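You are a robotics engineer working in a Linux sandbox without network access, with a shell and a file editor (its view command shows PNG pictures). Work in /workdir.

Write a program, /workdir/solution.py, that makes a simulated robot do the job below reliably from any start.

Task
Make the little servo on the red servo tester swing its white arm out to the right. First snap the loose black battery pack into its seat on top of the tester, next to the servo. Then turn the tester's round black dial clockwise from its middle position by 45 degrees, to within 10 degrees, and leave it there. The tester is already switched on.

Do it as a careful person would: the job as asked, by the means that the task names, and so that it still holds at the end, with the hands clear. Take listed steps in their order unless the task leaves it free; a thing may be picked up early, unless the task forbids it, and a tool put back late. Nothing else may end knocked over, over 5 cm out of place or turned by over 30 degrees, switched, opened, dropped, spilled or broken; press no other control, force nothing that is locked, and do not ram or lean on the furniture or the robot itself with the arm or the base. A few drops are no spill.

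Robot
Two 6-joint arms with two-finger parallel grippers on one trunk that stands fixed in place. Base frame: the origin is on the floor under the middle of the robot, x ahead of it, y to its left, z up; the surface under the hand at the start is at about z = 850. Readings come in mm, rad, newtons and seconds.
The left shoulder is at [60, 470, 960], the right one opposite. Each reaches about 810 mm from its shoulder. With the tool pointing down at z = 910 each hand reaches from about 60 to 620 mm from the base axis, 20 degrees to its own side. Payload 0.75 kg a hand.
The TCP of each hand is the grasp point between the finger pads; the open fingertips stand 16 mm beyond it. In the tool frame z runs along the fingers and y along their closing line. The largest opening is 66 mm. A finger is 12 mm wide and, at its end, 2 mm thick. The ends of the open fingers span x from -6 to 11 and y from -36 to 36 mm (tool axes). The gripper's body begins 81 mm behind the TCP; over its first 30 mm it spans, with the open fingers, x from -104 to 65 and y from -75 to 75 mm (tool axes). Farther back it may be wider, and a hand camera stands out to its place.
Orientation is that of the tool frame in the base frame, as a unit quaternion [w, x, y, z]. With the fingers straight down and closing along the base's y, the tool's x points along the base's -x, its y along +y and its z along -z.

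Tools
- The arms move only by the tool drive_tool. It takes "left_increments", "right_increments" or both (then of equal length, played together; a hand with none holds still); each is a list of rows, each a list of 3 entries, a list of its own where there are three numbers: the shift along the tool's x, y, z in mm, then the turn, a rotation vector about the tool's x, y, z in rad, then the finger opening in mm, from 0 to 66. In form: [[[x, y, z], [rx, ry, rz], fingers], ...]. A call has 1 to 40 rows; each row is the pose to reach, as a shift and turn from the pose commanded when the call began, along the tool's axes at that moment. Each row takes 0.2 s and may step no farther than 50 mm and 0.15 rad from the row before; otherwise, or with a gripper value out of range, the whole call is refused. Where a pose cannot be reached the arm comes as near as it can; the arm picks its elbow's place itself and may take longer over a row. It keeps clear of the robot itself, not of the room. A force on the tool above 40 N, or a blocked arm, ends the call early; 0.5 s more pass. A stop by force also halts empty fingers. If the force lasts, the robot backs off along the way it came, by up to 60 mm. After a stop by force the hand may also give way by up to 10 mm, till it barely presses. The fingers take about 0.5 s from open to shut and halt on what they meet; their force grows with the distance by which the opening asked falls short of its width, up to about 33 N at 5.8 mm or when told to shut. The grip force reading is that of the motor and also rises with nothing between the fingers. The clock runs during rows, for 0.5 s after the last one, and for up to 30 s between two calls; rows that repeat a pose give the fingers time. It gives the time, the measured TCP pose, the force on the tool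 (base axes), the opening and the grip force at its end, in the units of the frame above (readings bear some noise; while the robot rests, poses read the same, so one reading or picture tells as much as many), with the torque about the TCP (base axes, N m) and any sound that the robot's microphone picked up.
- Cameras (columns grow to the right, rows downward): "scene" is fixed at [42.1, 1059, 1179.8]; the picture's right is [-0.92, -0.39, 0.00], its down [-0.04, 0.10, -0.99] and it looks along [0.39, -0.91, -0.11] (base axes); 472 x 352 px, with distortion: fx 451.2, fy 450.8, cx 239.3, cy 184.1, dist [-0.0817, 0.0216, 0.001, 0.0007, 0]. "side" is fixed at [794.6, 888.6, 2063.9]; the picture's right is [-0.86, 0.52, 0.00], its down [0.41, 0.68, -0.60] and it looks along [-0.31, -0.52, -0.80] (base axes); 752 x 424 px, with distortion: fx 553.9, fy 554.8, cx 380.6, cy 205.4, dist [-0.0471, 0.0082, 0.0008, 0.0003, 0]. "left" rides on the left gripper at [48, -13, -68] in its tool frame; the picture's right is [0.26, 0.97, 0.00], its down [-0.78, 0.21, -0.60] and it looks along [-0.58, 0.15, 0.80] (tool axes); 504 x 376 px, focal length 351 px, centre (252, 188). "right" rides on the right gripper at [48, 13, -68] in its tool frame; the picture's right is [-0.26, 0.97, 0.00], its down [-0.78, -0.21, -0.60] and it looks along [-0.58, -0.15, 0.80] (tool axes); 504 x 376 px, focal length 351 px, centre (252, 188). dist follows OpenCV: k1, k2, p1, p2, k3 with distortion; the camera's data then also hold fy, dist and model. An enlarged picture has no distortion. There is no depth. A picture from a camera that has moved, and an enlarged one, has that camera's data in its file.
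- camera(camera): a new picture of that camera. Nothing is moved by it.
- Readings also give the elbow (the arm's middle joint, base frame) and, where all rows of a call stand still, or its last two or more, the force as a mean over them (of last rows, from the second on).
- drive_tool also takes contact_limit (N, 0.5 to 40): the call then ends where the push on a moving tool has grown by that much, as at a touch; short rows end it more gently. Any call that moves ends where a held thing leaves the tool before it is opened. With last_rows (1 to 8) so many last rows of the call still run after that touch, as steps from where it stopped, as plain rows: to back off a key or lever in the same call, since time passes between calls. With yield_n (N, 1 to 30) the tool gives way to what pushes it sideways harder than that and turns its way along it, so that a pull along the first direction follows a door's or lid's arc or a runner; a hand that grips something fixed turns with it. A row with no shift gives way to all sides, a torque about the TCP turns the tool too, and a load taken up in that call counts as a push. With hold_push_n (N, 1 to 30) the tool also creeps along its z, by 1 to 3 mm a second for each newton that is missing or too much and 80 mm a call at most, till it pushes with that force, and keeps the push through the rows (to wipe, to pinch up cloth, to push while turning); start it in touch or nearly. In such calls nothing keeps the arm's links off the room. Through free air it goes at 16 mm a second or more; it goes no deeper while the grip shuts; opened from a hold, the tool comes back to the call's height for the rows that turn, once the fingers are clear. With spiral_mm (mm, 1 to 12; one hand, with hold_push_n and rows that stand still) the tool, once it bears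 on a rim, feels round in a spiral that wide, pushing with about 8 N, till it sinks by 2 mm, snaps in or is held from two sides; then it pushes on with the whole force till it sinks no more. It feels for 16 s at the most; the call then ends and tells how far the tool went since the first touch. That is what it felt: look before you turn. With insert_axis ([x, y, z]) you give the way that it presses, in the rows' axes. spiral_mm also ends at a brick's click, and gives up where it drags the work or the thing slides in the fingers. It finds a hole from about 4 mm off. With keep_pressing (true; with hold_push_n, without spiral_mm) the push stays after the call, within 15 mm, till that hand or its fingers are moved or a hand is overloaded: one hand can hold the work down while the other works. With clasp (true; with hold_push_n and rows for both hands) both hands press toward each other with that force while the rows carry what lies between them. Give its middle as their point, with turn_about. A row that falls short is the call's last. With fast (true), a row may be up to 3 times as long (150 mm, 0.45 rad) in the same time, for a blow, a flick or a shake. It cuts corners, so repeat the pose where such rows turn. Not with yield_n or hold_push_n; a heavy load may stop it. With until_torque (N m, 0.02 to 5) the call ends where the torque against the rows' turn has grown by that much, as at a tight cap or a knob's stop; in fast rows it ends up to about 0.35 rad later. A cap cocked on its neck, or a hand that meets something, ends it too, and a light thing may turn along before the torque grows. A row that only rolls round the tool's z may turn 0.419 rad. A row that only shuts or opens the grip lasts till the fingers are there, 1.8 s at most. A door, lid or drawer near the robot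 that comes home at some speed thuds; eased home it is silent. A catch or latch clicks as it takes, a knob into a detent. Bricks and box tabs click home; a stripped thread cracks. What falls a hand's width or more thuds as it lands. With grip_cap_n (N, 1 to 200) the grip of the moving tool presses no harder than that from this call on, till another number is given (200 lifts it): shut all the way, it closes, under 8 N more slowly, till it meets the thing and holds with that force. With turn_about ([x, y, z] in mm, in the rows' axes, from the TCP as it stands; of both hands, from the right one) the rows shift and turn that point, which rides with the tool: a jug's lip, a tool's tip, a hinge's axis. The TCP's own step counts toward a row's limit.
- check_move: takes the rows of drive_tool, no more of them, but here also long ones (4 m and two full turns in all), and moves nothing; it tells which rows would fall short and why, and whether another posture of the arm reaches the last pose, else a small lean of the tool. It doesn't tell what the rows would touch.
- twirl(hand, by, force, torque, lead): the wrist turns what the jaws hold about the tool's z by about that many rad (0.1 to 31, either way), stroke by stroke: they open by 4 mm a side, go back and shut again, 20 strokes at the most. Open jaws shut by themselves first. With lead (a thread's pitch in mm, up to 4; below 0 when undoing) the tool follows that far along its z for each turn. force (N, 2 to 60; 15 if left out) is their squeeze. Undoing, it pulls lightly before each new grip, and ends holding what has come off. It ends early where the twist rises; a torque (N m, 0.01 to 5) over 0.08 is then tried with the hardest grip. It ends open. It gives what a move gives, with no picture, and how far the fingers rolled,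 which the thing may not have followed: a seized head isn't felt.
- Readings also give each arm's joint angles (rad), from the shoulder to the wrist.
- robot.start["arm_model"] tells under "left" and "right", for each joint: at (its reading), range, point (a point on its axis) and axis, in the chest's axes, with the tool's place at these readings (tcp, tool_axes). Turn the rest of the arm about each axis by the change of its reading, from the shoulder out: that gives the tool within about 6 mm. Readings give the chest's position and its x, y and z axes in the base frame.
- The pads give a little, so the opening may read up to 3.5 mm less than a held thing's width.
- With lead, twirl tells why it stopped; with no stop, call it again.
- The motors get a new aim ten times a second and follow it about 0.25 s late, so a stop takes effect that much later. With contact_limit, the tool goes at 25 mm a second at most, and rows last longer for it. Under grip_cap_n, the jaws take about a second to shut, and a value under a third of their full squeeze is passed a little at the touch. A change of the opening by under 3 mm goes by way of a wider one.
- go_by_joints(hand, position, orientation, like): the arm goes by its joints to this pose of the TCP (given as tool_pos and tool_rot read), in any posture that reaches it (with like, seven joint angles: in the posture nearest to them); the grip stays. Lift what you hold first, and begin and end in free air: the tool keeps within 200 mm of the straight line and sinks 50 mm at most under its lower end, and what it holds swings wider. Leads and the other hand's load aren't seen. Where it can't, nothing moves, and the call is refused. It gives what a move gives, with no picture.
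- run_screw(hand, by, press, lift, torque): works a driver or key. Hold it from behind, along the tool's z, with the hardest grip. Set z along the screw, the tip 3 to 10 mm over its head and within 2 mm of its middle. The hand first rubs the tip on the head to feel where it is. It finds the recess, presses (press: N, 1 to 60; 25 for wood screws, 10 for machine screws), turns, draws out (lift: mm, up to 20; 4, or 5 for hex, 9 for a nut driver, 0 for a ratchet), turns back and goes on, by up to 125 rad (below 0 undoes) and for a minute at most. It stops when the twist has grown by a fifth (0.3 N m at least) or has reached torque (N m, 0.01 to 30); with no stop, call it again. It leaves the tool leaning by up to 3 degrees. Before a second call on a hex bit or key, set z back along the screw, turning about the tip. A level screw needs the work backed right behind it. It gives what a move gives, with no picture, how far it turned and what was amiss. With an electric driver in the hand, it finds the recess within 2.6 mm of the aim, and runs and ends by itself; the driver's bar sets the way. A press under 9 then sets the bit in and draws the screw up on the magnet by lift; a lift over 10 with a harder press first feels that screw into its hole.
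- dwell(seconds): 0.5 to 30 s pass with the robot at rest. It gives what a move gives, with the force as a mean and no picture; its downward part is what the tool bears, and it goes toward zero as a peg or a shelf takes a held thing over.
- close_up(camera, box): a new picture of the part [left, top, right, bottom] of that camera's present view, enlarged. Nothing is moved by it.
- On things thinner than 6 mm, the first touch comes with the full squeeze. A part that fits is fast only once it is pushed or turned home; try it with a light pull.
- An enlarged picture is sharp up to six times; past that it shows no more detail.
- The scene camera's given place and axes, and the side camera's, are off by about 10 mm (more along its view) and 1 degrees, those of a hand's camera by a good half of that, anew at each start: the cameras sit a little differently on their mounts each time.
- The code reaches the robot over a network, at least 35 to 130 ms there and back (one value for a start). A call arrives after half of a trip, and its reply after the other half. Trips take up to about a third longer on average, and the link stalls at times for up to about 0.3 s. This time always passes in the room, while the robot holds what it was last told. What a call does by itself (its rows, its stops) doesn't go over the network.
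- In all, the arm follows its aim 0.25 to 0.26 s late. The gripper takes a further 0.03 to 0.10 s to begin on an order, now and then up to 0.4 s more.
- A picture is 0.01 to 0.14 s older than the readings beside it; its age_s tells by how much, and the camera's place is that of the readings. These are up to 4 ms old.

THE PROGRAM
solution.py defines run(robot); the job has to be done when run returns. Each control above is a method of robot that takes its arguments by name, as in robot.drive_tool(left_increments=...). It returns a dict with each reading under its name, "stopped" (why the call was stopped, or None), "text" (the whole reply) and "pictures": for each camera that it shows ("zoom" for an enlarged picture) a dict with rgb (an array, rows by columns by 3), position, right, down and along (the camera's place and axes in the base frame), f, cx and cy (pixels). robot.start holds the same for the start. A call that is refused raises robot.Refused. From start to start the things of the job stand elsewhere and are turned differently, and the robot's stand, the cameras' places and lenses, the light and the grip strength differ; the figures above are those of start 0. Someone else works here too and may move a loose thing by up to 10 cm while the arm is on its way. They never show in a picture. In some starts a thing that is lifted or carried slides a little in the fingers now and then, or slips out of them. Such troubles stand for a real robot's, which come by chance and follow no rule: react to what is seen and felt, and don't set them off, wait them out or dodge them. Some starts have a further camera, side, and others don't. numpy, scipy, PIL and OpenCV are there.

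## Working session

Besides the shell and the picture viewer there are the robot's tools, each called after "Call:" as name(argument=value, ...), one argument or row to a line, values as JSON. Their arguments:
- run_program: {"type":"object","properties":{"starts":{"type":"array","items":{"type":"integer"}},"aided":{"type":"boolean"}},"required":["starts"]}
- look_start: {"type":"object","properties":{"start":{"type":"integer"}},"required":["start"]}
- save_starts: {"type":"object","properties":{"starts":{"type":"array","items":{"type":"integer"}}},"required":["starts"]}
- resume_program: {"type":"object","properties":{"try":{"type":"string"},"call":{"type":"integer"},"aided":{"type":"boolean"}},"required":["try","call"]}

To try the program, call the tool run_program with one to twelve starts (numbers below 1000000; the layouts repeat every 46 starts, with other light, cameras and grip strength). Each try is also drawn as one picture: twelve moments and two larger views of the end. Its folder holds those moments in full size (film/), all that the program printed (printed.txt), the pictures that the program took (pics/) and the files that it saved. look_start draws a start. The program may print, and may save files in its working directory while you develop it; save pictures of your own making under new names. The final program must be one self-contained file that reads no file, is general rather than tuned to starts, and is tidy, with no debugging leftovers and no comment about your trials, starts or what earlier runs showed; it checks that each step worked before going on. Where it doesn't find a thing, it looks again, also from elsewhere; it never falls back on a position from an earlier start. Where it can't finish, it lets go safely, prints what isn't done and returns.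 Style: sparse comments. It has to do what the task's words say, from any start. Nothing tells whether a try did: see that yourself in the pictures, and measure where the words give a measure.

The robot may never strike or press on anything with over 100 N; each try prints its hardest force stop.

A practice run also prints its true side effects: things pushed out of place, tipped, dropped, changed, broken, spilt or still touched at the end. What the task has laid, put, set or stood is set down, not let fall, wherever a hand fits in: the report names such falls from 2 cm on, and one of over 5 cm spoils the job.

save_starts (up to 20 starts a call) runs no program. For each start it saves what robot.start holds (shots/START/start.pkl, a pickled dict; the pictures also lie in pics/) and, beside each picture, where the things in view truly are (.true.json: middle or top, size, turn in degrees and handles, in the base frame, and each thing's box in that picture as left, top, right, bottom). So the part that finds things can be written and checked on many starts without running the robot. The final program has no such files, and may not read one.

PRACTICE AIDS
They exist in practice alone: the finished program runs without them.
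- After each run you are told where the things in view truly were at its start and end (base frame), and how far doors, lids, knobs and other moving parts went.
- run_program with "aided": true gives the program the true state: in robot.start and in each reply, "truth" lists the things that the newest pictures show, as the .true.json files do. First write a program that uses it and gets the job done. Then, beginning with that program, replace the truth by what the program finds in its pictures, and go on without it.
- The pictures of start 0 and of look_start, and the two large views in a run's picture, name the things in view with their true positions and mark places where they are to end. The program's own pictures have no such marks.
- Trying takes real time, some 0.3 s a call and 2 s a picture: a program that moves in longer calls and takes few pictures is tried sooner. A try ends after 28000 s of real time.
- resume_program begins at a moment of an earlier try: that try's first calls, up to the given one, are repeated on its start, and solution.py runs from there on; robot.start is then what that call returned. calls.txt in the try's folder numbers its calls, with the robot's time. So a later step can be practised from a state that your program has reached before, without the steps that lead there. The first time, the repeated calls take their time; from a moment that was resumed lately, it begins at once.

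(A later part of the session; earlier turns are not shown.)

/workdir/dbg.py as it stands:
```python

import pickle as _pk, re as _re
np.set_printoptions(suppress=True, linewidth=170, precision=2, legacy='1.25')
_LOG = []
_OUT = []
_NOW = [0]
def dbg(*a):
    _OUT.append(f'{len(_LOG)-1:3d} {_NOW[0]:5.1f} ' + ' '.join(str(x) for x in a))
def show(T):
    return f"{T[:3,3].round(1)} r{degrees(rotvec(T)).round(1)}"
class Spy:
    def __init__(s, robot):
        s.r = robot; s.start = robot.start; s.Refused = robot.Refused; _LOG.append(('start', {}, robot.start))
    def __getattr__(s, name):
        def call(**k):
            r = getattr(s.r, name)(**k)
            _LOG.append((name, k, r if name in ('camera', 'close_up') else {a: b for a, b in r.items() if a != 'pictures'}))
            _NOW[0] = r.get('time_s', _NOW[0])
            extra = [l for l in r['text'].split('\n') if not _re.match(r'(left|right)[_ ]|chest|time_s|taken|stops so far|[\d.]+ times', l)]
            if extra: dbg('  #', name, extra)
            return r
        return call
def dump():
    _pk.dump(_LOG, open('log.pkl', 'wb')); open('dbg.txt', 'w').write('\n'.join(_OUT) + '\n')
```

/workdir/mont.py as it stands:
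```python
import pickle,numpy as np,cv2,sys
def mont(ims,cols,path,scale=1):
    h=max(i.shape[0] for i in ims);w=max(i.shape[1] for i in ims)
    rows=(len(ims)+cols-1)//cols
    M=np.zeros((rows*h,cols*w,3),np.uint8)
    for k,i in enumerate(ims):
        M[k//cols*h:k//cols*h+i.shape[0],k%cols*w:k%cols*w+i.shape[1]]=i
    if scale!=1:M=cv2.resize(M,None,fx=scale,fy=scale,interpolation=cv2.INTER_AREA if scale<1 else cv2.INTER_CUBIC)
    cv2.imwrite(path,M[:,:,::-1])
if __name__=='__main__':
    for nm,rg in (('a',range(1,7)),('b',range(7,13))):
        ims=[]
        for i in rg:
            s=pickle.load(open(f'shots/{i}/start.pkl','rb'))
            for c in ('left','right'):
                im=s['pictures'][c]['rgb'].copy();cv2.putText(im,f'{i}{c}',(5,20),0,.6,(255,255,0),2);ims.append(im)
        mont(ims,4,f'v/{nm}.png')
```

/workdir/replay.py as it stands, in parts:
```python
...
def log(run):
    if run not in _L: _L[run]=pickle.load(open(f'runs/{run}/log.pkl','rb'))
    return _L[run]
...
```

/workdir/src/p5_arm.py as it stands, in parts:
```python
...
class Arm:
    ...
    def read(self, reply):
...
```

```bash
cd /workdir && cat src/p6_job.py
```

```text
# ---------------------------------------------------------------- the job

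DIAL_GOAL, DIAL_TOLERANCE = radians(45), radians(3.5)
CARRY_ROOM = 25
DOWN = np.array([0, 0, -1.])
LOOKOUTS = grid(400, 680, -450, 450, 140, TABLE).reshape(-1, 3)
PECKS = grid(-6, 6, -6, 6, .4)[..., :2]
SLIDES = shift(z=np.arange(-8, 25, 8))[:, None, None] @ ry(radians(range(-30, 31, 15)))[:, None] @ rz(radians([-7, 0, 7]))


class Job:
    def __init__(self, robot):
        self.arms = {hand: Arm(robot, hand) for hand in SIDE}
        self.arm = None
        self.tester = self.grabbed_at = None
        self.dragged = np.eye(4)
        self.pack, self.picked_at, self.box, self.label = None, None, PACK_BOX, "up"
        self.ground = np.zeros(GROUND.shape[:2])
        self.may_be_tipped, self.seated, self.dial = False, False, None
        self.margin = 12

    @property
    def snapped(self):
        return any(arm.snapped for arm in self.arms.values())

    def things(self, pack=True):
        known = [(self.tester, TESTER_BOXES + SWUNG_HORN if self.seated else TESTER_BOXES)]
        known += [(self.pack, [self.box])] * (pack and (self.arm is None or self.arm.held is None))
        return [(at, boxes) for at, boxes in known if at is not None]

    def clutter(self):
        X = GROUND[self.ground < 0]
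        return X[np.all([distance(X, at, boxes) > 15 for at, boxes in self.things()], 0)]

    def use(self, hand):
        if self.arm not in (None, self.arms[hand]):
            self.arm.park(self.things())
        self.arm = self.arms[hand]
        return self.arm

    def park(self):
        for arm in [self.arm] if self.arm else self.arms.values():
            with suppress(Trouble):
                arm.park(self.things())

    # ------------------------------------------------------------ finding things

    def look_at(self, target, far, direction=DOWN):
        """A view of the target from about that direction, or None where no hand gets there."""
        costs = both_hands(view_costs, target, direction, far)
        for cost, (hand, arm) in zip(costs, self.arms.items()):
            cost += abs(joints(hand, view_poses(hand, target, far)) - arm.q).max(1) / 6 + .5 * (arm is not self.arm)
        if not (best := cheapest(costs)):
            return None
        self.use(best[0]).travel(view_poses(best[0], target, far)[best[1]], self.things(), 40)
        return self.arm.look()

    def look_around(self, near):
        """Views of the table, first of where the thing last was and then of what hasn't been seen."""
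        targets = np.vstack([LOOKOUTS.mean(0) if near is None else np.r_[near[:2, 3], TABLE], LOOKOUTS])
        around = targets[:, None] + grid(-60, 60, -60, 60, 20).reshape(-1, 3)
        far, seen = norm(targets - targets[0], axis=1), np.zeros(around.shape[:2], bool)
        for _ in targets:
            k = np.argmin(far + 400 * seen.mean(1))
            far[k] = inf
            if view := self.look_at(targets[k], 380):
                seen |= view.shows(around)
                yield view

    def note_tester(self, T):
        """Takes a sighting of the tester; gives the correction that levels the hand's readings."""
        C = levelling(T, self.arm.tool[:3, 3], TESTER_TOP)
        self.tester = C @ T
        if self.grabbed_at is not None:
            self.dragged, self.grabbed_at = self.dragged @ inv(self.grabbed_at) @ self.tester, None
        return C

    def tester_model(self):
        return LOADED_TESTER if self.snapped else BARE_TESTER

    def spot_tester(self, view):
        """Tells whether the view shows the tester, and if so levels the view by it."""
        if (T := search_tester(view, self.tester_model())) is not None:
            C = self.note_tester(T)
            view.at, view.blockers = C @ view.at, [(C @ at, boxes) for at, boxes in view.blockers]
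            dbg("  tester at", show(self.tester))
        return T is not None

    def note_ground(self, view, things):
        seen = bare_ground(view, things)
        self.ground = np.where(seen, seen, self.ground)

    def spot_box(self, view, tester_seen, near=None):
        """Something like the pack, on the table or else on the tester."""
        def allowed(X):
            reach = np.min([norm(X - at, axis=-1) for at in SHOULDER.values()], 0)
            return (reach < 790) & (True if near is None else norm((X - near[:3, 3])[..., :2], axis=-1) < 60)

        def beside(X):
            return allowed(X) & (distance(X, self.tester @ shift(z=10), CASE) > (8 if tester_seen else 35))

        def on_top(X):
            free = (distance(X, self.tester @ shift(z=35), CASE) < 1) & (distance(X, self.tester, SERVO + DIAL) > 14)
            return allowed(X) & free & (distance(X, self.tester @ SEATED, [(0,) * 6]) > 30 * seat_is_bare(view, self.tester))

        return (search_box(view, TABLE, self.things(False), beside)
                or tester_seen and search_box(view, TESTER_TOP, [], on_top))

    def examine(self, T):
        """Looks at what may be the pack from nearer, to learn where it is and which way its label faces."""
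        if not (view := self.look_at(T[:3, 3], 240)):
            return False
        T, box, _ = self.spot_box(view, self.spot_tester(view), T) or (T, None, 0)
        flat = shift(*T[:2, 3], (TESTER_TOP if T[2, 3] > TESTER_TOP else TABLE) + PACK_BOX[5])
        upright = search_label(self.arm.close_up(view, flat, (-60, 60, -60, 60, 0, 15)), variants(view, flat, 0, range(0, 360, 10)), 40)
        if upright is not None:
            askew = tilt(upright) > .2
            self.pack = upright if askew else shift(*upright[:2, 3], flat[2, 3]) @ rz(yaw(upright))
            self.box, self.label = PACK_BOX, "up"
        elif box and self.may_be_tipped:
            self.pack, self.box, self.label = T, box, "down" if box == FLAT_BOX else "side"
        else:
            return False
        self.note_ground(view, self.things())
        if self.label == "side":
            self.find_label_side()
        dbg("  pack at", show(self.pack), self.label)
        return True

    def find_label_side(self):
        """Turns the frame of a pack that stands on its side so that the label faces along -x."""
        for pack in sorted((self.pack, self.pack @ rz(pi)), key=lambda T: -T[0, 0]):
            if view := self.look_at(pack[:3, 3], 270, pack[:3, :3] @ [.7, 0, -.7]):
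                T = (self.spot_box(view, False, pack) or [pack])[0]
                face = pose(pack[:3, :3], T[:3, 3]) @ ry(-pi / 2)
                zoom = self.arm.close_up(view, face, (-35, 35, -35, 35, 0, 15))
                found = search_label(zoom, variants(view, face, (-15, 0, 15), range(0, 360, 90)), 18) is not None
                self.pack = pack if found else pack @ rz(pi)
                return

    def in_seat(self, T):
        D = inv(self.tester @ SEATED) @ T
        return self.snapped and norm(D[:2, 3]) < 5 and abs(yaw(D)) < .1

    def check_seat(self, view):
        seat = self.tester @ SEATED
        T = search_label(self.arm.close_up(view, seat, (-30, 30, -30, 30, 0, 15)), variants(view, seat, (-8, 0, 8), 0), 8)
        dbg("  in seat", T is not None and show(inv(seat) @ T))
        return T is not None and self.in_seat(T)

    def check_dial(self, view, tester):
        zoom = self.arm.close_up(view, tester @ shift(*DIAL_AT), (-16, 16, -16, 16, 10, 18))
        if (angle := read_dial(zoom, tester)) is not None:
            self.dial = angle
        dbg("  dial", angle and round(degrees(angle), 1))
        return angle is not None

    def leads(self, view):
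        """Places where the pack may be, the likeliest first."""
        leads = [self.spot_box(view, True)]
        if self.pack is None:
            leads += [self.spot_box(arm.first_view, False) for arm in self.arms.values()]
        else:
            leads += [(self.pack, self.box, .6)]
        yield from sorted(filter(None, leads), key=lambda lead: -lead[2])
        yield from (self.spot_box(view, self.spot_tester(view)) for view in self.look_around(self.pack))

    def survey(self):
        view = next(filter(self.spot_tester, self.look_around(self.tester)), None)
        if view is None:
            raise Trouble("the tester is nowhere to be seen")
        self.seated = self.snapped and self.check_seat(view)
        if self.seated:
            self.pack, self.box, self.label = self.tester @ SEATED, PACK_BOX, "up"
            self.note_ground(view, self.things())
            self.check_dial(view, self.tester)
            return
        self.note_ground(view, self.things(False))
        if not any(found and self.examine(found[0]) for found in self.leads(view)):
            self.may_be_tipped = True
            raise Trouble("the pack is nowhere to be seen")
        self.seated = self.label == "up" and self.in_seat(self.pack)

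    # ------------------------------------------------------------ coming up to things

    def see_tester(self, guess):
        self.view = self.arm.look()
        if (T := search_tester(self.view, self.tester_model(), guess)) is None:
            raise Trouble("the tester is not where it was")
        self.note_tester(T)
        if self.seated:
            self.pack = self.tester @ SEATED
        return T

    def see_pack(self, guess):
        view, T = self.arm.look(), None
        if self.label == "up":
            T = search_label(view, guess, 8)
            if T is None:
                T = search_label(view, variants(view, guess, (-15, 0, 15), (-10, 0, 10)), 45)
        elif found := search_box(view, self.pack[2, 3] - self.box[5], [],
                                 lambda X: norm((X - guess[:3, 3])[..., :2], axis=-1) < 45, [self.box]):
            period = pi if self.label == "side" else pi / 2
            T = found[0] @ rz(period * round(wrap(yaw(guess) - yaw(found[0])) / period))
        if T is None:
            raise Trouble("the pack is not where it was")
        self.pack = T if tilt(self.pack) > .2 else shift(*T[:2, 3], self.pack[2, 3]) @ rz(yaw(T))
        return T

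    def close_in(self, hand, at, grips, costs, see, distances):
        """Measures a thing anew from each of the distances; gives its pose and the index of the best grip."""
        arm, k = self.use(hand), None
        for far in distances:
            cost = costs(at) + (0 if k is None else norm(grips - grips[k], axis=(1, 2)).clip(0, 1) * 3)
            if cost.min() == inf:
                raise OutOfReach(f"the {hand} hand finds no grip within reach")
            k = cost.argmin()
            arm.travel(backed(at @ grips[k], far), self.things(), 30, at @ grips[k])
            guess, at = at, see(at)
            dbg("   close", hand, far, k, round(cost[k], 1), "jump", show(inv(guess) @ at), "q", arm.q)
            if (np.array(apart(guess, at)) > (50, .35)).any():
                raise Trouble("something has been moved")
        if abs(arm.q[5] + wrap(joints(hand, at @ grips[k])[5] - arm.q[5])) > HIGH[5] + .16:
            raise OutOfReach(f"the {hand} wrist can't turn far enough")
        return at, k

    # ------------------------------------------------------------ the pack

    def pick(self, hand, costs):
        pack, k = self.close_in(hand, self.pack, GRASPS, lambda at: costs + arm_cost(hand, at @ GRASPS, 0),
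                                self.see_pack, (80, 30))
        arm = self.arm
        arm.grip(PACK_OPENING)
        arm.line(pack @ GRASPS[k])
        arm.grip(0)
        dbg("  gripped", arm.width, arm.squeeze, "off", show(inv(pack) @ arm.tool @ inv(GRASPS[k])))
        if min(abs(arm.width + 1 - side) for side in (30, 44, 48)) > 3.5:
            raise Trouble("the fingers didn't close on the pack")
        self.picked_at, arm.held, self.may_be_tipped = pack, inv(arm.tool) @ pack, True
        arm.line(pulled_in(hand, shift(z=20) @ arm.tool))
        if self.label == "up":
            self.check_held(arm.look())

    def check_held(self, view):
        arm = self.arm
        if (T := search_label(view, arm.tool @ SLIDES @ arm.held, 12)) is None:
            raise Trouble("the pack can't be made out between the fingers")
        dbg("   held moved", show(inv(arm.tool @ arm.held) @ T))
        arm.held = inv(arm.tool) @ T

    def set_down(self, place):
        arm, down = self.arm, place @ inv(self.arm.held)
        arm.travel(shift(z=30) @ down, self.things(), CARRY_ROOM, down)
        if self.label == "up":
            with suppress(Trouble):
                self.check_held(arm.look())
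        down = place @ inv(arm.held)
        arm.line(pulled_in(arm.hand, shift(z=7) @ down))
        arm.press(arm.tool[2, 3] - down[2, 3] + 3, 6)
        dbg("  set down", show(inv(place) @ arm.tool @ arm.held))
        self.pack = place
        arm.release(PACK_OPENING)

    def move_pack(self, picks, wishes, tip_over):
        """Picks the pack and sets it down elsewhere, tipped toward its far side if asked."""
        holds, box = (TIPPED, STANDING_BOX if self.label == "down" else FLAT_BOX) if tip_over else (GRASPS, self.box)
        known = sample(blur(self.ground != 0, 8), (SPOTS[None, :, :2] - GROUND[0, 0, :2]) / CELL)[0] > .45
        free = norm(SPOTS[:, None] - self.clutter(), axis=-1).min(1, initial=inf) > 55
        free &= distance(SPOTS, self.tester, CASE) > 65
        for spots in (SPOTS[free & known], SPOTS[free]):
            if plan := plan_set_down(spots, box[5], self.pack, picks, holds, wishes, self.things(False), self.margin + 15):
                break
        else:
            raise Trouble("no place to set the pack down")
        hand, k, place = plan
        dbg("MOVE PACK", hand, k, show(place), tip_over)
        same = (HEADINGS == HEADINGS[k]) & (picks[list(SIDE).index(hand)] < inf)
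        self.pick(hand, np.where(same, 10 * abs(LEANS - LEANS[k]), inf))
        self.set_down(place @ holds[k] @ inv(GRASPS[k]))

    def seat_pack(self, hand, picks):
        """Measures the seat with the empty hand in its working posture, then fetches the pack."""
        tester, k = self.close_in(hand, self.tester, SEATED @ GRASPS, lambda at: picks + seat_costs(hand, at, 0),
                                  self.see_tester, (80, 40, 15))
        self.arm.line(pulled_in(hand, backed(self.arm.tool, 45)))
        same = (HEADINGS == HEADINGS[k]) & (picks + seat_costs(hand, tester, 0) < inf)
        self.pick(hand, np.where(same, 10 * abs(LEANS - LEANS[k]), inf))
        self.press_home(tester)

    def press_home(self, tester):
        """Presses the pack where its sockets are likeliest to meet the studs, until it snaps."""
        arm = self.arm

        def over(z, offset=(0, 0)):
            return tester @ shift(*offset, z) @ SEATED @ inv(arm.held)

        arm.travel(over(35), self.things(), CARRY_ROOM, over(0))
        chance, drift = np.exp(-norm(PECKS, axis=-1) ** 2 / 8), np.zeros(2)
        for peck in range(10):
            view = arm.look()
            self.check_held(view)
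            view.blockers.append((arm.tool @ arm.held, [(-23, 23, -25, 25, -16, 16)]))
            seen, share, count = fit_edges(BARE_TESTER, view, tester, (9, 6, 4, 2, 2), (1e6, 1e6, 2e4, 3, 3, 100))
            dbg("   past the pack", show(inv(tester @ SEATED) @ seen @ SEATED), round(share, 2), count)
            if share < .25:
                raise Trouble("the tester is not where it was")
            if share > .4 and apart(seen @ SEATED, tester @ SEATED)[0] > 2.5:
                tester = seen
            if clearance(self.tester @ inv(tester) @ over(0), self.things(), gripper_points(round(arm.width))) < 0:
                raise Trouble("the pack has slid too far in the fingers")
            target = PECKS.reshape(-1, 2)[blur(chance, 2).argmax()]
            arm.line(over(18, target - drift))
            arm.line(over(6, target - drift))
            landed = inv(tester @ SEATED) @ arm.tool @ arm.held
            arm.press(landed[2, 3] - 2, 10)
            dbg("  peck", target.round(1), show(landed), "->", show(inv(tester @ SEATED) @ arm.tool @ arm.held), arm.snapped)
            if arm.snapped:
                self.pack = self.tester @ SEATED
                return arm.release(PACK_OPENING)
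            drift += .6 * (landed[:2, 3] - target)
            chance *= 1 - .9 * np.exp(-(norm(PECKS - landed[:2, 3], axis=-1) / 1.7) ** 4)
            arm.line(pulled_in(arm.hand, over(28)))
        raise Trouble("the pack didn't snap in")

    def work_on_pack(self):
        for arm in self.arms.values():
            arm.snapped = False
        room = room_cost(self.pack @ GRASPS, self.things(False), PACK_OPENING)
        picks = room + both_hands(arm_cost, self.pack @ GRASPS, self.margin)
        if self.label == "up":
            wishes = both_hands(seat_costs, self.tester, self.margin)
        else:
            wishes = np.tile(np.where((LEANS > .6) & ((HEADINGS == 0) | (self.label == "down")), 0, inf), (2, 1))
        best = cheapest(picks + wishes)
        if best and self.label == "up":
            dbg("SEAT", best, round((picks + wishes).min(), 1))
            self.seat_pack(best[0], picks[list(SIDE).index(best[0])])
        elif best:
            self.move_pack(picks + wishes, None, True)
        else:
            self.move_pack(picks, wishes, False)

    # ------------------------------------------------------------ the tester

    def slide_tester(self, goals):
        """Slides the tester to the first of the goals that it can."""
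        room, obstacles = handle_costs(self.tester, self.things(), self.seated), self.clutter()
        if not self.seated:
            obstacles = np.vstack([obstacles, apply(self.pack, lattice([self.box], 20))])
        for goal in itertools.islice(goals, 300):
            move = inv(self.tester) @ goal
            best = cheapest(room + both_hands(slide_costs, self.tester, move, self.margin / 2))
            if best and free_to_slide(self.tester, goal, obstacles):
                break
        else:
            raise NoPlan("no way to slide the tester")
        hand = best[0]
        dbg("SLIDE", best, show(move))
        tester, k = self.close_in(hand, self.tester, SLIDE_GRIPS, lambda at: room + slide_costs(hand, at, move, 0),
                                  self.see_tester, (80, 30))
        arm = self.arm
        arm.grip(SLIDE_OPENINGS[k])
        arm.line(tester @ SLIDE_GRIPS[k])
        self.grabbed_at = self.tester
        arm.grip(0, 20)
        dbg("  gripped servo", arm.width, arm.squeeze)
        if arm.width < 14:
            raise Trouble("the fingers didn't get hold of the tester")
        end = tester @ move @ SLIDE_GRIPS[k]
        arm.line(pulled_in(hand, shift(z=-1) @ end), free=False)
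        dbg("  slid", show(inv(end) @ arm.tool))
        guess = arm.tool @ inv(SLIDE_GRIPS[k])
        if BY_PACK[k]:
            arm.press(0, 8)
        arm.release(SLIDE_OPENINGS[k])
        self.see_tester(guess)
        dbg("  dragged", show(self.dragged))

    def turn_dial(self):
        angle = (self.dial or 0) - DIAL_GOAL
        best = cheapest(both_hands(stroke_costs, self.tester, angle, self.margin))
        if not best:
            raise Trouble("the dial is out of reach")
        hand = best[0]
        dbg("DIAL", best, round(degrees(angle)))
        tester, k = self.close_in(hand, self.tester, DIAL_GRIPS, lambda at: stroke_costs(hand, at, angle, 0).min(0),
                                  self.see_tester, (80, 32))
        arm = self.arm
        if self.check_dial(self.view, tester) and abs(self.dial - DIAL_GOAL - angle) > radians(8):
            return
        part = DIAL_STEP * (stroke_costs(hand, tester, angle, 0)[:, k].argmin() + 1.5)
        part = np.clip((self.dial or 0) - DIAL_GOAL, -part, part)
        arm.grip(DIAL_OPENING)
        arm.line(tester @ DIAL_GRIPS[k])
        arm.grip(0, 12)
        dbg("  gripped dial", arm.width, arm.squeeze, "off", show(inv(tester @ DIAL_GRIPS[k]) @ arm.tool))
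        if not 16 < arm.width < 30:
            raise Trouble("the fingers didn't close on the dial")
        axis, start = tester @ shift(*DIAL_AT), arm.tool
        turns = np.linspace(0, part, int(abs(part) / radians(3)) + 3)[1:]
        arm.play(arm.angles([pulled_in(hand, T) for T in shift(z=-1) @ axis @ rz(turns) @ inv(axis) @ start], arm.q[5]), False)
        self.dial = (self.dial or 0) - yaw(inv(axis) @ arm.tool @ inv(start) @ axis)
        dbg("  turned", round(degrees(part)), "->", round(degrees(self.dial), 1))
        arm.release(DIAL_OPENING)

    # ------------------------------------------------------------ all of it

    def dial_is_set(self):
        return self.dial is not None and abs(self.dial - DIAL_GOAL) < DIAL_TOLERANCE

    def undone(self):
        wants = [("the pack is not snapped into its seat", self.seated),
                 ("the dial is not at 45 degrees", self.dial_is_set()),
                 ("the tester is not back in its place", displacement(self.dragged) < 1)]
        return [what for what, done in wants if not done]

    def step(self):
        home = self.tester @ inv(self.dragged)
        if self.seated and self.dial_is_set():
            return self.slide_tester(ways_back(self.tester, home))
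        in_reach, work = (dial_in_reach, self.turn_dial) if self.seated else (seat_in_reach, self.work_on_pack)
        if not in_reach(self.tester, self.margin):
            try:
                return self.slide_tester(nearer_places(home, self.seated, self.margin + 10))
            except NoPlan:
                self.margin = 0
        work()

    def let_go(self):
        """Sets down what is held, opens the fingers and takes the hand away."""
        if not (arm := self.arm):
            return
        for _ in range(3):
            with suppress(Trouble):
                if arm.held is not None and not arm.snapped:
                    self.set_down(self.picked_at)
        with suppress(Trouble):
            if arm.opening < OPEN or arm.tool[2, 3] < TESTER_TOP + 70:
                arm.release(np.clip(arm.width + 14, DIAL_OPENING, OPEN))


def run(robot):
    job, setbacks = Job(robot), []
    job.park()
    for _ in range(30):
        try:
            job.survey()
            if not job.undone():
                break
            job.step()
        except Trouble as trouble:
            dbg("TROUBLE", trouble)
            dbg(print("Setback:", str(trouble)[:70]))
            setbacks.append(trouble)
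            job.margin = min(job.margin + 6 * isinstance(trouble, OutOfReach), 30)
            job.let_go()
            if len(setbacks) > 8:
                break
    job.park()
    if job.undone():
        print("Not done:", "; ".join(job.undone()), *[f"({trouble})" for trouble in setbacks[-1:]])
    else:
        print("Done.")
```

```bash
cd /workdir && tail -50 runs/019_start8/dbg.txt | cut -c1-200; cat replay.py; tail -20 runs/019_start8/calls.txt | cut -c1-200
```

```text
 33  76.7    close right 15 9 2.1 jump [0.  0.6 0. ] r[-0.3  0.3  0. ] q [ 0.75  0.84  0.87 -0.38  0.9  -2.52]
 34  80.2       miss [0.5 0.4 0.3] [  0.   6. -14.   1.  10.  -1.]
 35  85.7       miss [1.3 1.1 1.7] [ 0. -2. -4. -0. -5.  2.]
 36  85.7     label [ 452.4 -250.3  863.6] r[ -2.6  -2.7 -89.7] 0.95 0.94
 36  85.7    close right 80 9 0.4 jump [ 6.3  8.  -1.4] r[ 0.1 -3.4 -0.3] q [ 0.78  0.7   1.   -0.46  1.86 -0.84]
 37  87.9       miss [0.6 0.7 0.9] [  1. -10.  10.  -0. -15.   4.]
 38  87.9     label [ 451.9 -249.4  864.4] r[ -0.9  -2.7 -89.4] 0.98 0.85
 38  87.9    close right 30 9 0.5 jump [-0.9 -0.4  0.9] r[1.1 1.1 0.3] q [ 0.75  0.74  1.13 -0.5   1.74 -0.79]
 40  91.7       miss [1.3 1.6 4.5] [-0. -5. -9.  2.  5. -0.]
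 41  92.9   gripped 47.1 29.2 off [-1.3  1.1  3.7] r[ 0.4  0.5 -0.1]
 42  94.7       miss [ 0.8  0.3 -1.4] [ -0.  -4.   8.   0. -15.   2.]
 43  94.7     label [ 454.3 -248.4  883.6] r[ -0.4  -1.  -89.1] 0.98 0.91
 43  94.7    held moved [-0.5  1.5  0.6] r[-1.1  0.9  0. ]
 44 101.7       miss [ 0.5 -0.8  0.3] [ -0.   5. -12.  -2.  13.  -2.]
 45 101.7     label [595.4 -55.7 930. ] r[-1.9 -0.1 15.6] 0.98 0.91
 45 101.7    held moved [-0.2 -0.1 -0.1] r[-0.2  0.  -0. ]
 45 101.7    past the pack [-0.4 -0.5  0. ] r[ 0.  -0.  -0.1] 0.77 36
 46 104.0       miss [-0.6 -0.5 -3.7] [-0.  4.  1.  2.  2. -4.]
 47 105.6       miss [-0.6 -0.4 -2.9] [-1.  3.  2.  4.  1. -6.]
 48 107.7   # drive_tool ['heard: snap']
 48 107.7   peck [0. 0.] [-0.8 -0.2  3.1] r[-0.2  0.4  0.2] -> [-0.6 -0.2 -0.3] r[-0.5  0.2  0.3] True
 51 113.5       miss [-1.8  0.7 48.8] [  5. -87.  42. -33. -63.  22.]
 51 113.5 TROUBLE the right arm fell short
 51 113.5 None
 54 118.5       miss [-13.6  -7.4  44.4] [   8. -108.   83.  -38.  -79.   31.]
 55 120.9       miss [-9.1 -4.6 24.9] [  4. -87.  89. -13. -84.  11.]
 55 120.9 TROUBLE the right arm fell short
 55 120.9 None
 56 122.7       miss [-12.5  -8.5  38.6] [   4. -107.   80.  -16.  -74.   10.]
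 56 122.7 TROUBLE the right arm fell short
 56 122.7 None
 57 124.5       miss [-12.   -8.4  38.1] [   2. -107.   82.  -13.  -79.   12.]
 57 124.5 TROUBLE the right arm fell short
 57 124.5 None
 58 126.3       miss [-12.4  -8.8  38.1] [   2. -111.   90.  -13.  -84.   15.]
 58 126.3 TROUBLE the right arm fell short
 58 126.3 None
 59 128.2       miss [-12.8  -8.8  38.6] [   2. -113.   92.  -12.  -86.   15.]
 59 128.2 TROUBLE the right arm fell short
 59 128.2 None
 60 130.0       miss [-12.1  -8.7  38.1] [   1. -111.   90.  -10.  -86.    7.]
 60 130.0 TROUBLE the right arm fell short
 60 130.0 None
 61 131.8       miss [-12.3  -9.8  38.2] [  -0. -114.   95.  -11.  -87.   11.]
 61 131.8 TROUBLE the right arm fell short
 61 131.8 None
 62 133.7       miss [-13.4  -8.1  38.7] [   4. -113.   91.  -13.  -84.   12.]
 62 133.7 TROUBLE the right arm fell short
 62 133.7 None
 63 141.2       miss [ -7.1 -11.9  -0.6] [-104.  -89.   78.   66.  -87.  -99.]
# helpers to look at logged pictures with the present vision code
import pickle,json,glob,sys
from mont import mont
exec(''.join(open(f).read() for f in ('src/p1_geom.py','dbg.py','src/p2_shapes.py','src/p3_vis.py')))
def tool_of(r,h): return pose(Rotation.from_quat(np.roll(r[h+'_tool_rot'],-1)).as_matrix(),r[h+'_tool_pos'])
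_L={}
def log(run):
    if run not in _L: _L[run]=pickle.load(open(f'runs/{run}/log.pkl','rb'))
    return _L[run]
def getview(run,k):
    L=log(run);c,a,r=L[k];h=a['camera']
    last=[x[2] for x in L[:k] if 'left_tool_pos' in x[2]][-1];tool=tool_of(last,h)
    p=r['pictures'][h if c=='camera' else 'zoom']
    ims=[];v0=None
    for j,(c2,a2,r2) in enumerate(L):
        if j==0 or c2=='camera' and a2['camera']==h and len(ims)<3:
            ims.append(blur(np.log(np.float32(r2['pictures'][h]['rgb']).sum(2)+20),1))
    s=L[0][2];t0=tool_of(s,h);v0=View(s['pictures'][h],camera_pose(s['pictures'][h],apply(t0,CAMERA_AT[h])),[])
    o=fingers_offset(v0,t0,np.mean(ims,0))
    return View(p,camera_pose(p,apply(tool,CAMERA_AT[h]-o)),[(tool,finger_boxes(last[h+'_width']))]),tool
def overlay(v,model,T,sc=2,name=''):
    im=cv2.resize(np.uint8(255*(v.rgb/255)**.6),None,fx=sc,fy=sc,interpolation=cv2.INTER_CUBIC)
    X,n,at,found=find_edges(model,v,T,2);uv=v.project(X,T);m=(uv*n).sum(1)-at
    for p,f,e in zip(uv,found,m): cv2.circle(im,tuple(int(c) for c in (p+.5)*sc),2,(0,255,0) if f and abs(e)<.8 else (255,255,0) if f else (0,128,255),-1)
    cv2.putText(im,name,(5,20),0,.6,(255,255,0),2)
    return im
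def pic(v,name=''):
    im=np.uint8(255*(v.rgb/255)**.6);cv2.putText(im,name,(5,20),0,.6,(255,255,0),2);return im
def TT(x,y,z,*r): return pose(Rotation.from_rotvec(radians(r)).as_matrix(),[x,y,z])
45 101.8 s camera
46 104.0 s drive_tool
47 105.6 s drive_tool
48 107.7 s drive_tool
49 109.3 s drive_tool
50 110.5 s drive_tool
51 113.5 s drive_tool
52 114.3 s drive_tool
53 115.5 s drive_tool
54 118.5 s drive_tool
55 120.9 s drive_tool
56 122.7 s drive_tool
57 124.5 s drive_tool
58 126.3 s drive_tool
59 128.2 s drive_tool
60 130.0 s drive_tool
61 131.8 s drive_tool
62 133.7 s drive_tool
63 141.2 s drive_tool
64 142.1 s go_by_joints
```

```bash
cd /workdir && cat src/p1_geom.py src/p2_shapes.py src/p4_plan.py
```

```text
"""Snap the battery pack onto the servo tester, then turn the tester's dial 45 degrees clockwise.

Poses are 4x4 matrices in mm. The tester's frame lies in the middle of its top face and the pack's in its
centre, both with the print upright. The readings are off by an amount that changes with the arm's posture,
so each thing is measured anew by the camera of the hand that is about to touch it.
"""
import itertools
from contextlib import suppress
from functools import lru_cache, partial

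import cv2
import numpy as np
from numpy import cos, degrees, inf, pi, radians, sin
from numpy.linalg import inv, norm
from scipy.spatial.transform import Rotation


class Trouble(Exception):
    pass


class OutOfReach(Trouble):
    pass


class NoPlan(Trouble):
    pass


# ---------------------------------------------------------------- geometry

def rotation(axis, angle):
    T = np.tile(np.eye(4), np.shape(angle) + (1, 1))
    i, j = (axis + 1) % 3, (axis + 2) % 3
    T[..., i, i] = T[..., j, j] = cos(angle)
    T[..., j, i], T[..., i, j] = sin(angle), -sin(angle)
    return T


rx, ry, rz = (partial(rotation, axis) for axis in range(3))


def shift(x=0, y=0, z=0):
    p = np.stack(np.broadcast_arrays(x, y, z), -1)
    T = np.tile(np.eye(4), p.shape[:-1] + (1, 1))
    T[..., :3, 3] = p
    return T


def pose(R, p):
    T = shift(*p)
    T[:3, :3] = R
    return T


def apply(T, X):
    """Points X in the frame that T is given in; many poses give a set of points each."""
    offset = T[..., None, :3, 3] if T.ndim > 2 and np.ndim(X) > 1 else T[..., :3, 3]
    return np.asarray(X, float) @ np.swapaxes(T[..., :3, :3], -1, -2) + offset


def rotvec(T):
    return Rotation.from_matrix(T[:3, :3]).as_rotvec()


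def moved(T, x):
    return T @ pose(Rotation.from_rotvec(x[:3]).as_matrix(), x[3:])


def between(A, B, shares):
    D = inv(A) @ B
    return np.array([moved(A, np.r_[rotvec(D), D[:3, 3]] * t) for t in shares])


def apart(A, B):
    return norm(A[:3, 3] - B[:3, 3]), norm(rotvec(inv(A) @ B))


def yaw(T):
    return np.arctan2(T[1, 0] - T[0, 1], T[0, 0] + T[1, 1])


def tilt(T):
    return np.arccos(np.clip(T[2, 2], -1, 1))


def levelling(T, pivot, height):
    """The turn about pivot and the lift that bring T level and to the given height."""
    axis = np.cross(T[:3, 2], [0, 0, 1])
    C = moved(shift(*pivot), np.r_[axis / np.sinc(tilt(T) / pi), 0, 0, 0]) @ shift(*-pivot)
    return shift(z=height - (C @ T)[2, 3]) @ C


def wrap(a):
    return (a + pi) % (2 * pi) - pi


def product(*ranges):
    return [a.ravel() for a in np.meshgrid(*ranges, indexing="ij")]


def grid(x0, x1, y0, y1, step, z=0.):
    return np.stack(np.meshgrid(np.arange(x0, x1 + 1e-6, step), np.arange(y0, y1 + 1e-6, step), [z]), -1)[:, :, 0]


def lattice(boxes, step):
    """Points that fill the boxes (x0, x1, y0, y1, z0, z1)."""
    return np.vstack([np.transpose(product(*[np.linspace(a, b, int((b - a) / step) + 2) for a, b in box]))
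                      for box in np.reshape(boxes, (-1, 3, 2))])


def distance(X, T, boxes):
    """From the points X to the nearest box of a thing at T; negative inside."""
    X = apply(inv(T), X)
    gaps = [np.maximum(box[:, 0] - X, X - box[:, 1]) for box in np.reshape(boxes, (-1, 3, 2))]
    return np.min([norm(np.maximum(g, 0), axis=-1) + np.minimum(g.max(-1), 0) for g in gaps], 0)


# ---------------------------------------------------------------- kinematics

SIDE = {"left": -1, "right": 1}
SHOULDER = {"left": np.array([60, 470, 960.]), "right": np.array([60, -470, 960.])}
UPPER, UPPER_BEND, FORE, TOOL = np.hypot(59.55, 300), np.arctan2(59.55, 300), 300., 200.
REACH = 602.
LOW = np.array([-3., -1.7, .3, -2.6, .2, -3.035])
HIGH = np.array([3., 1.19, 3., 2.6, 2.15, 3.035])


def forward(hand, q):
    s, q = SIDE[hand], np.moveaxis(q, -1, 0)
    elbow = shift(*SHOULDER[hand]) @ rz(s * q[0]) @ ry(q[1] + UPPER_BEND) @ shift(z=UPPER)
    wrist = elbow @ ry(q[2] - UPPER_BEND - pi / 2) @ shift(FORE)
    return wrist @ rx(s * q[3]) @ ry(q[4]) @ rx(s * q[5]) @ ry(pi / 2) @ shift(z=TOOL)


def wrist_offset(hand, T):
    return apply(T, [0, 0, -TOOL]) - SHOULDER[hand]


def joints(hand, T):
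    x, y, z = np.moveaxis(wrist_offset(hand, T), -1, 0)
    c = np.clip((x * x + y * y + z * z - UPPER ** 2 - FORE ** 2) / (2 * UPPER * FORE), -1, 1)
    bend, waist, s = np.arccos(c), np.arctan2(y, x), SIDE[hand]
    upper = np.arctan2(np.hypot(x, y), z) - np.arctan2(FORE * sin(bend), UPPER + FORE * c)
    M = ry(pi / 2 - upper - bend) @ rz(-waist) @ T @ ry(-pi / 2)
    return np.stack([s * waist, upper - UPPER_BEND, bend + UPPER_BEND, s * np.arctan2(M[..., 1, 0], -M[..., 2, 0]),
                     np.arccos(np.clip(M[..., 0, 0], -1, 1)), s * np.arctan2(M[..., 0, 1], M[..., 0, 2])], -1)


def spare_reach(hand, T):
    return REACH - norm(wrist_offset(hand, T), axis=-1)


def reachable(hand, T):
    """Apart from the narrow gap in the last joint's range."""
    q = joints(hand, T)
    return (spare_reach(hand, T) > 0) & ((q > LOW) & (q < HIGH))[..., :5].all(-1)


def leaning(heading, lean):
    """Tool whose fingers lean from straight down toward heading, on the side that its camera is on."""
    return rz(heading) @ ry(-lean) @ rx(pi)


# ---------------------------------------------------------------- shapes

TABLE, TESTER_TOP = 850., 880.
PACK_BOX = (-22, 22, -24, 24, -15, 15)
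FLAT_BOX, STANDING_BOX = (-23, 23, -23, 23, -15, 15), (-15, 15, -23, 23, -23, 23)
SEATED = shift(38, 26, 15)
DIAL_AT, DIAL_TOP, HORN_AT = np.array([-38., -24, 0]), 18., np.array([-28., 26, 42])
CASE = [(-68, 68, -55, 55, -30, 0)]
SERVO = [(-58, -18, 16, 36, 0, 37), (-65, -11, 16, 36, 23, 29)]
HORN, SWUNG_HORN = [(-34, -22, 20, 54, 37, 44)], [(-34, -4, 20, 54, 37, 44)]
DIAL = [(-50, -26, -36, -12, 0, 18)]
SWITCH, BUTTON, SEAT = [(-3, 15, -42, -14, 0, 8)], [(34, 50, -36, -20, 0, 7)], [(14, 62, 0, 52, 0, 1)]
TESTER_BOXES = CASE + SERVO + HORN + DIAL + SWITCH + BUTTON

OPEN = 66.
CAMERA_AT = {"left": np.array([47.6, -12.7, -68.1]), "right": np.array([47.6, 12.7, -68.1])}
CAMERA_ALONG = {"left": np.array([-.577, .153, .802]), "right": np.array([-.577, -.153, .802])}
FINGER_LEVELS = np.array([16, 10, 3, -5, -14, -24, -35, -47, -60, -75])
FINGER_SECTIONS = np.transpose([np.interp(-FINGER_LEVELS, [-16, 47, 60], size)
                                for size in ([-2, -27, -24], [9, 28, 24], [2.5, 27, 32])] + [FINGER_LEVELS])
GRIPPER_BODY = [(-28, 28, -75, 75, -110, -75), (-35, 30, -35, 35, -220, -110), (44, 63, -24, 24, -95, -70),
                (-104, -92, -28, 28, -100, -83), (-114, -75, -28, 28, -135, -103), (-75, -35, -28, 28, -135, -105)]


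def finger_boxes(width):
    return [(x0, x1, *sorted((s * width / 2, s * (width / 2 + thick))), z0, z1)
            for (x0, x1, thick, z0), z1 in zip(FINGER_SECTIONS[1:], FINGER_LEVELS) for s in (-1, 1)]


@lru_cache
def gripper_points(width):
    fingers = [(x, s * (width / 2 + y), z) for x0, x1, thick, z in FINGER_SECTIONS
               for x in np.linspace(x0, x1, 3) for y in (0, thick) for s in (-1, 1)]
    return np.vstack([fingers, lattice(GRIPPER_BODY[:2], 38), lattice(GRIPPER_BODY[2:], 28)])


# ---------------------------------------------------------------- planning

PADS = shift(-3, 0, -8)
LOOK_FROM = 50.
PACK_OPENING, DIAL_OPENING = 60., 38.
HEADINGS, LEANS = product(np.arange(4) * pi / 2, radians(np.arange(-18, 43, 6)))
GRASPS = leaning(HEADINGS, LEANS) @ PADS
TIPPED = leaning(HEADINGS, LEANS - pi / 2) @ PADS
DIAL_STEP = radians(5)
DIAL_GRIPS = shift(*DIAL_AT[:2], 18.5) @ leaning(*product(np.arange(72) * DIAL_STEP, radians(range(-18, 49, 6)))) @ PADS
# The tester is slid by its servo or by the seated pack: x and z of the grip, its heading, the opening.
HANDLES = np.array([(-48, 29, 0, 50), (-38, 29, -90, OPEN), (-38, 29, 90, OPEN),
                    *[(38, 15, heading, PACK_OPENING) for heading in (0, 90, 180, 270)]])
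HANDLE, ASKEW, HANDLE_LEAN = product(range(len(HANDLES)), radians(np.arange(-30, 31, 7.5)), radians(range(12, 55, 6)))
SLIDE_GRIPS = (shift(HANDLES[HANDLE, 0], 26, HANDLES[HANDLE, 1])
               @ leaning(radians(HANDLES[HANDLE, 2]) + ASKEW, HANDLE_LEAN) @ PADS)
SLIDE_OPENINGS, BY_PACK = HANDLES[HANDLE, 3], HANDLE > 2
VIEW_TOOLS = leaning(*product(radians(np.arange(0, 360, 15)), radians(np.arange(-12, 73, 6))))
SPOTS = grid(340, 540, -400, 320, 40, TABLE).reshape(-1, 3)


def lean_of(T):
    return np.arcsin(np.clip(T[..., 2, 0], -1, 1))


def backed(T, far):
    """The tool drawn back along its fingers, but more upward where these lean far; its camera stays on the spot."""
    lean = lean_of(T)
    aside = np.maximum(lean - np.clip(lean, -radians(20), radians(20)), .3 if far > LOOK_FROM else -1)
    return T @ shift(far * sin(aside), 0, -far * cos(aside))


def pulled_in(hand, T):
    """The pose, moved toward the shoulder as far as is needed to reach it."""
    offset = wrist_offset(hand, T)
    return shift(*offset * min((REACH - 1) / norm(offset) - 1, 0)) @ T


def clearance(T, things, points):
    """Of points on the tool from the table and the (pose, boxes) things, less an allowance for unknown tilt."""
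    X = apply(T, points)
    gap = np.min([X[..., 2] - TABLE] + [distance(X, at, boxes) for at, boxes in things], 0)
    return (gap - .05 * np.maximum(norm(points, axis=1) - 30, 0)).min(-1)


def room_cost(T, things, width):
    room = np.minimum(*(clearance(U, things, gripper_points(width)) for U in (T, backed(T, 20))))
    return np.where(room > 2, np.maximum(4.5 - room, 0) / 2, inf)


def arm_cost(hand, T, margin):
    """How awkward it is to come up to each of the tool poses; infinite where it can't be done."""
    cost = np.full(T.shape[:-2], inf)
    near = spare_reach(hand, T) > margin
    T = T[near]
    steps = np.stack([T, shift(z=15) @ T, backed(T, LOOK_FROM)])
    q, spare = joints(hand, steps), spare_reach(hand, steps).min(0)
    roll, bend = abs(q[0, :, 5]), q[..., 4].min(0)
    ok = reachable(hand, steps).all(0) & (spare > margin) & (bend > .3 + .005 * margin) & (roll < 3.2 - .01 * margin)
    cost[near] = np.where(ok, np.maximum(30 - spare, 0) / 12 + 3 * np.maximum(roll - 2.7, 0)
                          + 3 * np.maximum(.7 - bend, 0) + 1.5 * abs(lean_of(T) - radians(22)), inf)
    return cost


def both_hands(cost, *arguments):
    return np.stack([cost(hand, *arguments) for hand in SIDE])


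def cheapest(costs):
    """Hand and further indices of the least of costs[hand, ...], or None."""
    h, *rest = np.unravel_index(costs.argmin(), costs.shape)
    return (list(SIDE)[h], *rest) if costs.min() < inf else None


LEVEL = shift(z=TESTER_TOP)
SEAT_ROOM = room_cost(LEVEL @ SEATED @ GRASPS, [(LEVEL, TESTER_BOXES)], PACK_OPENING)
DIAL_ROOM = room_cost(LEVEL @ DIAL_GRIPS, [(LEVEL, CASE + SERVO + SWUNG_HORN + SWITCH + BUTTON),
                                           (LEVEL @ SEATED, [PACK_BOX])], DIAL_OPENING)


def seat_costs(hand, tester, margin):
    return SEAT_ROOM + arm_cost(hand, tester @ SEATED @ GRASPS, margin)


def stroke_costs(hand, tester, angle, margin):
    """For each number of steps toward turning the dial by angle, and each of DIAL_GRIPS to begin with."""
    T = tester @ DIAL_GRIPS
    roll = joints(hand, T)[:, 5].reshape(72, -1)
    worst = cost = np.where(abs(roll) < HIGH[5], (DIAL_ROOM + arm_cost(hand, T, margin)).reshape(72, -1), inf)
    steps, costs = int(np.ceil(abs(angle) / DIAL_STEP - .01)), []
    for k in range(1, steps + 1):
        roll_then, cost_then = (np.roll(a, -k * int(np.sign(angle)), 0) for a in (roll, cost))
        worst = np.where(abs(roll_then - roll) < pi, np.maximum(worst, cost_then), inf)
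        costs.append(worst.ravel() + 2 * (steps / k - 1) + (k < steps))
    return np.array(costs)


def seat_in_reach(tester, margin):
    return both_hands(seat_costs, tester, margin).min() < 4


def dial_in_reach(tester, margin):
    return both_hands(stroke_costs, tester, radians(15), margin)[:, -1].min() < 4


def displacement(move):
    """Above 1 where the tester would count as out of place."""
    return np.maximum(norm(move[..., :2, 3], axis=-1) / 43, abs(np.arctan2(move[..., 1, 0], move[..., 0, 0])) / radians(26))


def nearer_places(home, seated, margin):
    """Places for the tester at which what is left to do is within reach, the least changed first."""
    x, y, turn = product(np.arange(-130, 31, 10), np.arange(-100, 101, 10), radians(np.arange(-48, 49, 6)))
    places = shift(x, y) @ home @ rz(turn)
    places = places[np.argsort(displacement(inv(home) @ places) + np.hypot(x, y) / 400 + abs(turn) / 4)]
    usable = SEATED @ GRASPS[(SEAT_ROOM < inf) & (LEANS > .4)]
    for some in np.array_split(places, 30):
        near = seated | (both_hands(arm_cost, some[:, None] @ usable, margin).min((0, 2)) < 3)
        near &= np.min([norm(apply(some, DIAL_AT) - at, axis=1) for at in SHOULDER.values()], 0) < 730
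        yield from (T for T in some[near] if (seated or seat_in_reach(T, margin)) and dial_in_reach(T, margin))


def ways_back(tester, home):
    """Places between the two, the nearest to home first."""
    far, turn = product(*[np.linspace(0, 1, 7)] * 2)
    places = shift(*np.outer((tester - home)[:3, 3], far)) @ home @ rz(turn * yaw(inv(home) @ tester))
    left = displacement(inv(home) @ places)
    return places[np.argsort(left + (far + turn) / 20)][:np.sum(left < .9 * left.max())]


def handle_costs(tester, things, seated):
    cost = np.where(BY_PACK, 1. if seated else inf, 0)
    for width in set(SLIDE_OPENINGS):
        cost[SLIDE_OPENINGS == width] += room_cost(tester @ SLIDE_GRIPS[SLIDE_OPENINGS == width], things, width)
    return cost


def slide_costs(hand, tester, move, margin):
    """For each of SLIDE_GRIPS, of sliding the tester by move."""
    start, end = tester @ SLIDE_GRIPS, tester @ move @ SLIDE_GRIPS
    first, last = joints(hand, start)[:, 5], joints(hand, end)[:, 5]
    beyond = np.maximum(abs(first + wrap(last - first)) - HIGH[5], 0)
    cost = arm_cost(hand, start, margin) + arm_cost(hand, end, 0) / 2 + 5 * abs(ASKEW) + 10 * beyond
    return np.where(beyond < .2, cost, inf)


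def free_to_slide(tester, goal, obstacles):
    least = np.minimum(distance(obstacles, tester, CASE) - 3, 10)
    return all((distance(obstacles, T, CASE) > least).all() for T in between(tester, goal, np.linspace(.2, 1, 5)))


def plan_set_down(spots, height, near, picks, holds, wishes, things, margin):
    """Hand, index of the hold and a place for the pack from which it can be picked again as wished."""
    k, turn = product(np.arange(len(spots)), radians(np.arange(0, 360, 15)))
    places = shift(spots[k, 0], spots[k, 1], TABLE + height) @ rz(turn)

    def costs_at(at, offered, grasps, exact):
        out = np.full((2, len(at), len(grasps)), inf)
        for h, hand in enumerate(SIDE):
            ks = np.flatnonzero(offered[h] < inf)
            T = at[:, None] @ grasps[ks]
            cost = arm_cost(hand, T, margin) + offered[h, ks]
            if exact:
                cost[cost < inf] += room_cost(T[cost < inf], things, PACK_OPENING)
            out[h][:, ks] = cost
        return out

    def totals(at, exact):
        onward = 0 if wishes is None else costs_at(at, wishes, GRASPS, exact).min((0, 2))
        return costs_at(at, picks, holds, exact) + (onward + norm(at[:, :2, 3] - near[:2, 3], axis=1) / 200)[:, None]

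    rough = totals(places, False).min((0, 2))
    order = np.argsort(rough)[:np.sum(rough < inf)]
    for first in range(0, len(order), 12):
        at = places[order[first:first + 12]]
        if best := cheapest(totals(at, True)):
            return best[0], best[2], at[best[1]]
    return None


def view_poses(hand, target, far):
    return shift(*target) @ VIEW_TOOLS @ shift(*-(CAMERA_AT[hand] + far * CAMERA_ALONG[hand]))


def view_costs(hand, target, direction, far):
    """Of each of view_poses, for looking along direction."""
    T = view_poses(hand, target, far)
    q = joints(hand, T)
    askew = np.arccos(np.clip(T[:, :3, :3] @ CAMERA_ALONG[hand] @ direction, -1, 1))
    ok = reachable(hand, T) & (spare_reach(hand, T) > 10) & (abs(q[:, 5]) < 2.95) & (q[:, 4] > .35)
    ok &= (askew < radians(45)) & (T[:, 2, 3] > TABLE + 135) & (T[:, 0, 3] > 250)
    return np.where(ok, 6 * askew, inf)
```

```bash
cd /workdir && cat > t22.py <<'E'
exec(open('replay.py').read())
np.set_printoptions(precision=2,suppress=True,linewidth=200)
run=sys.argv[1];L=log(run)
for k in range(int(sys.argv[2]),int(sys.argv[3])):
    c,a,r=L[k]
    h=sys.argv[4] if len(sys.argv)>4 else 'right'
    rows=a.get(h+'_increments')
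    print(k,c,len(rows) if rows else '',(np.round(rows[-1][0],1),np.round(rows[-1][1],3),rows[-1][2]) if rows else '',{x:a[x] for x in a if 'incr' not in x})
    if h+'_tool_pos' in r: print('    ',r[h+'_tool_pos'],r[h+'_contact_force'],r[h+'_width'],r.get('stopped'),r[h+'_joint angles'] if h+'_joint angles' in r else '')
    print('    ',[l for l in r['text'].split('\n') if not l.startswith(('left_','right_','chest','time'))][:4])
E
python3 t22.py 019_start8 46 54 | cut -c1-420; cat dbg.py
```

```text
46 drive_tool 6 (array([-31. ,   2.7,  38.4]), array([-0.01, -0.04, -0.01]), 0.0) {}
     [587.0, -58.0, 917.0] [5.1, 5.9, 6.0] 47.1 None [0.742, 0.845, 0.0, 0.848, -0.344, 0.901, -2.536]
     ["right joints allow a turn about the tool's z of: [5.585, -0.524]"]
47 drive_tool 5 (array([-6.9,  0.2,  9.5]), array([0., 0., 0.]), 0.0) {}
     [587.1, -58.2, 905.8] [6.8, 6.2, 4.8] 47.1 None [0.742, 0.852, 0.0, 0.873, -0.353, 0.869, -2.524]
     ["right joints allow a turn about the tool's z of: [5.585, -0.524]"]
48 drive_tool 7 (array([-34.4,   3.9,  24.5]), array([-0.03, -0.09, -0.01]), 0.0) {}
     [587.2, -58.2, 902.4] [26.9, 22.0, 18.5] 47.1 None [0.744, 0.852, 0.0, 0.883, -0.361, 0.857, -2.52]
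     ["right joints allow a turn about the tool's z of: [5.585, -0.524]", 'heard: snap']
49 drive_tool 2 (array([ 39.2,  -4.5, -38. ]), array([0.04, 0.11, 0.01]), 0.0) {}
     [591.8, -54.9, 910.9] [14.9, 13.1, -12.0] 47.1 None [0.744, 0.846, 0.0, 0.883, -0.38, 0.827, -2.506]
     ["right joints allow a turn about the tool's z of: [5.585, -0.524]"]
50 drive_tool 2 (array([-0.,  0.,  0.]), array([-0.,  0.,  0.]), 60.0) {'grip_cap_n': 200}
     [593.7, -52.3, 940.7] [10.6, 10.4, -1.9] 60.3 None [0.745, 0.805, 0.0, 0.883, -0.382, 0.817, -2.506]
     ["right joints allow a turn about the tool's z of: [5.585, -0.524]"]
51 drive_tool 12 (array([ 46.4,  -2.5, -83.6]), array([0.03, 0.09, 0.01]), 60.0) {}
     [575.9, -57.7, 1036.5] [21.1, 19.7, 3.0] 60.3 None [0.761, 0.616, 0.0, 0.953, -0.4, 0.824, -2.508]
     ["right joints allow a turn about the tool's z of: [5.585, -0.524]"]
52 drive_tool 1 (array([ 27.,  -2., -27.]), array([0.03, 0.1 , 0.01]), 60.0) {}
     [573.9, -58.6, 1074.5] [20.2, 19.3, 6.8] 60.3 None [0.764, 0.553, 0.0, 0.977, -0.433, 0.777, -2.485]
     ["right joints allow a turn about the tool's z of: [5.411, -0.524]"]
53 drive_tool 2 (array([-0., -0., -0.]), array([-0.,  0., -0.]), 66.0) {'grip_cap_n': 200}
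     [573.5, -58.4, 1074.2] [17.2, 16.7, 3.4] 65.8 None [0.766, 0.548, 0.0, 0.991, -0.447, 0.764, -2.473]
     ["right joints allow a turn about the tool's z of: [5.411, -0.524]"]

import pickle as _pk, re as _re
np.set_printoptions(suppress=True, linewidth=170, precision=2, legacy='1.25')
_LOG = []
_OUT = []
_NOW = [0]
def dbg(*a):
    _OUT.append(f'{len(_LOG)-1:3d} {_NOW[0]:5.1f} ' + ' '.join(str(x) for x in a))
def show(T):
    return f"{T[:3,3].round(1)} r{degrees(rotvec(T)).round(1)}"
class Spy:
    def __init__(s, robot):
        s.r = robot; s.start = robot.start; s.Refused = robot.Refused; _LOG.append(('start', {}, robot.start))
    def __getattr__(s, name):
        def call(**k):
            r = getattr(s.r, name)(**k)
            _LOG.append((name, k, r if name in ('camera', 'close_up') else {a: b for a, b in r.items() if a != 'pictures'}))
            _NOW[0] = r.get('time_s', _NOW[0])
            extra = [l for l in r['text'].split('\n') if not _re.match(r'(left|right)[_ ]|chest|time_s|taken|stops so far|[\d.]+ times', l)]
            if extra: dbg('  #', name, extra)
            return r
        return call
def dump():
    _pk.dump(_LOG, open('log.pkl', 'wb')); open('dbg.txt', 'w').write('\n'.join(_OUT) + '\n')
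```

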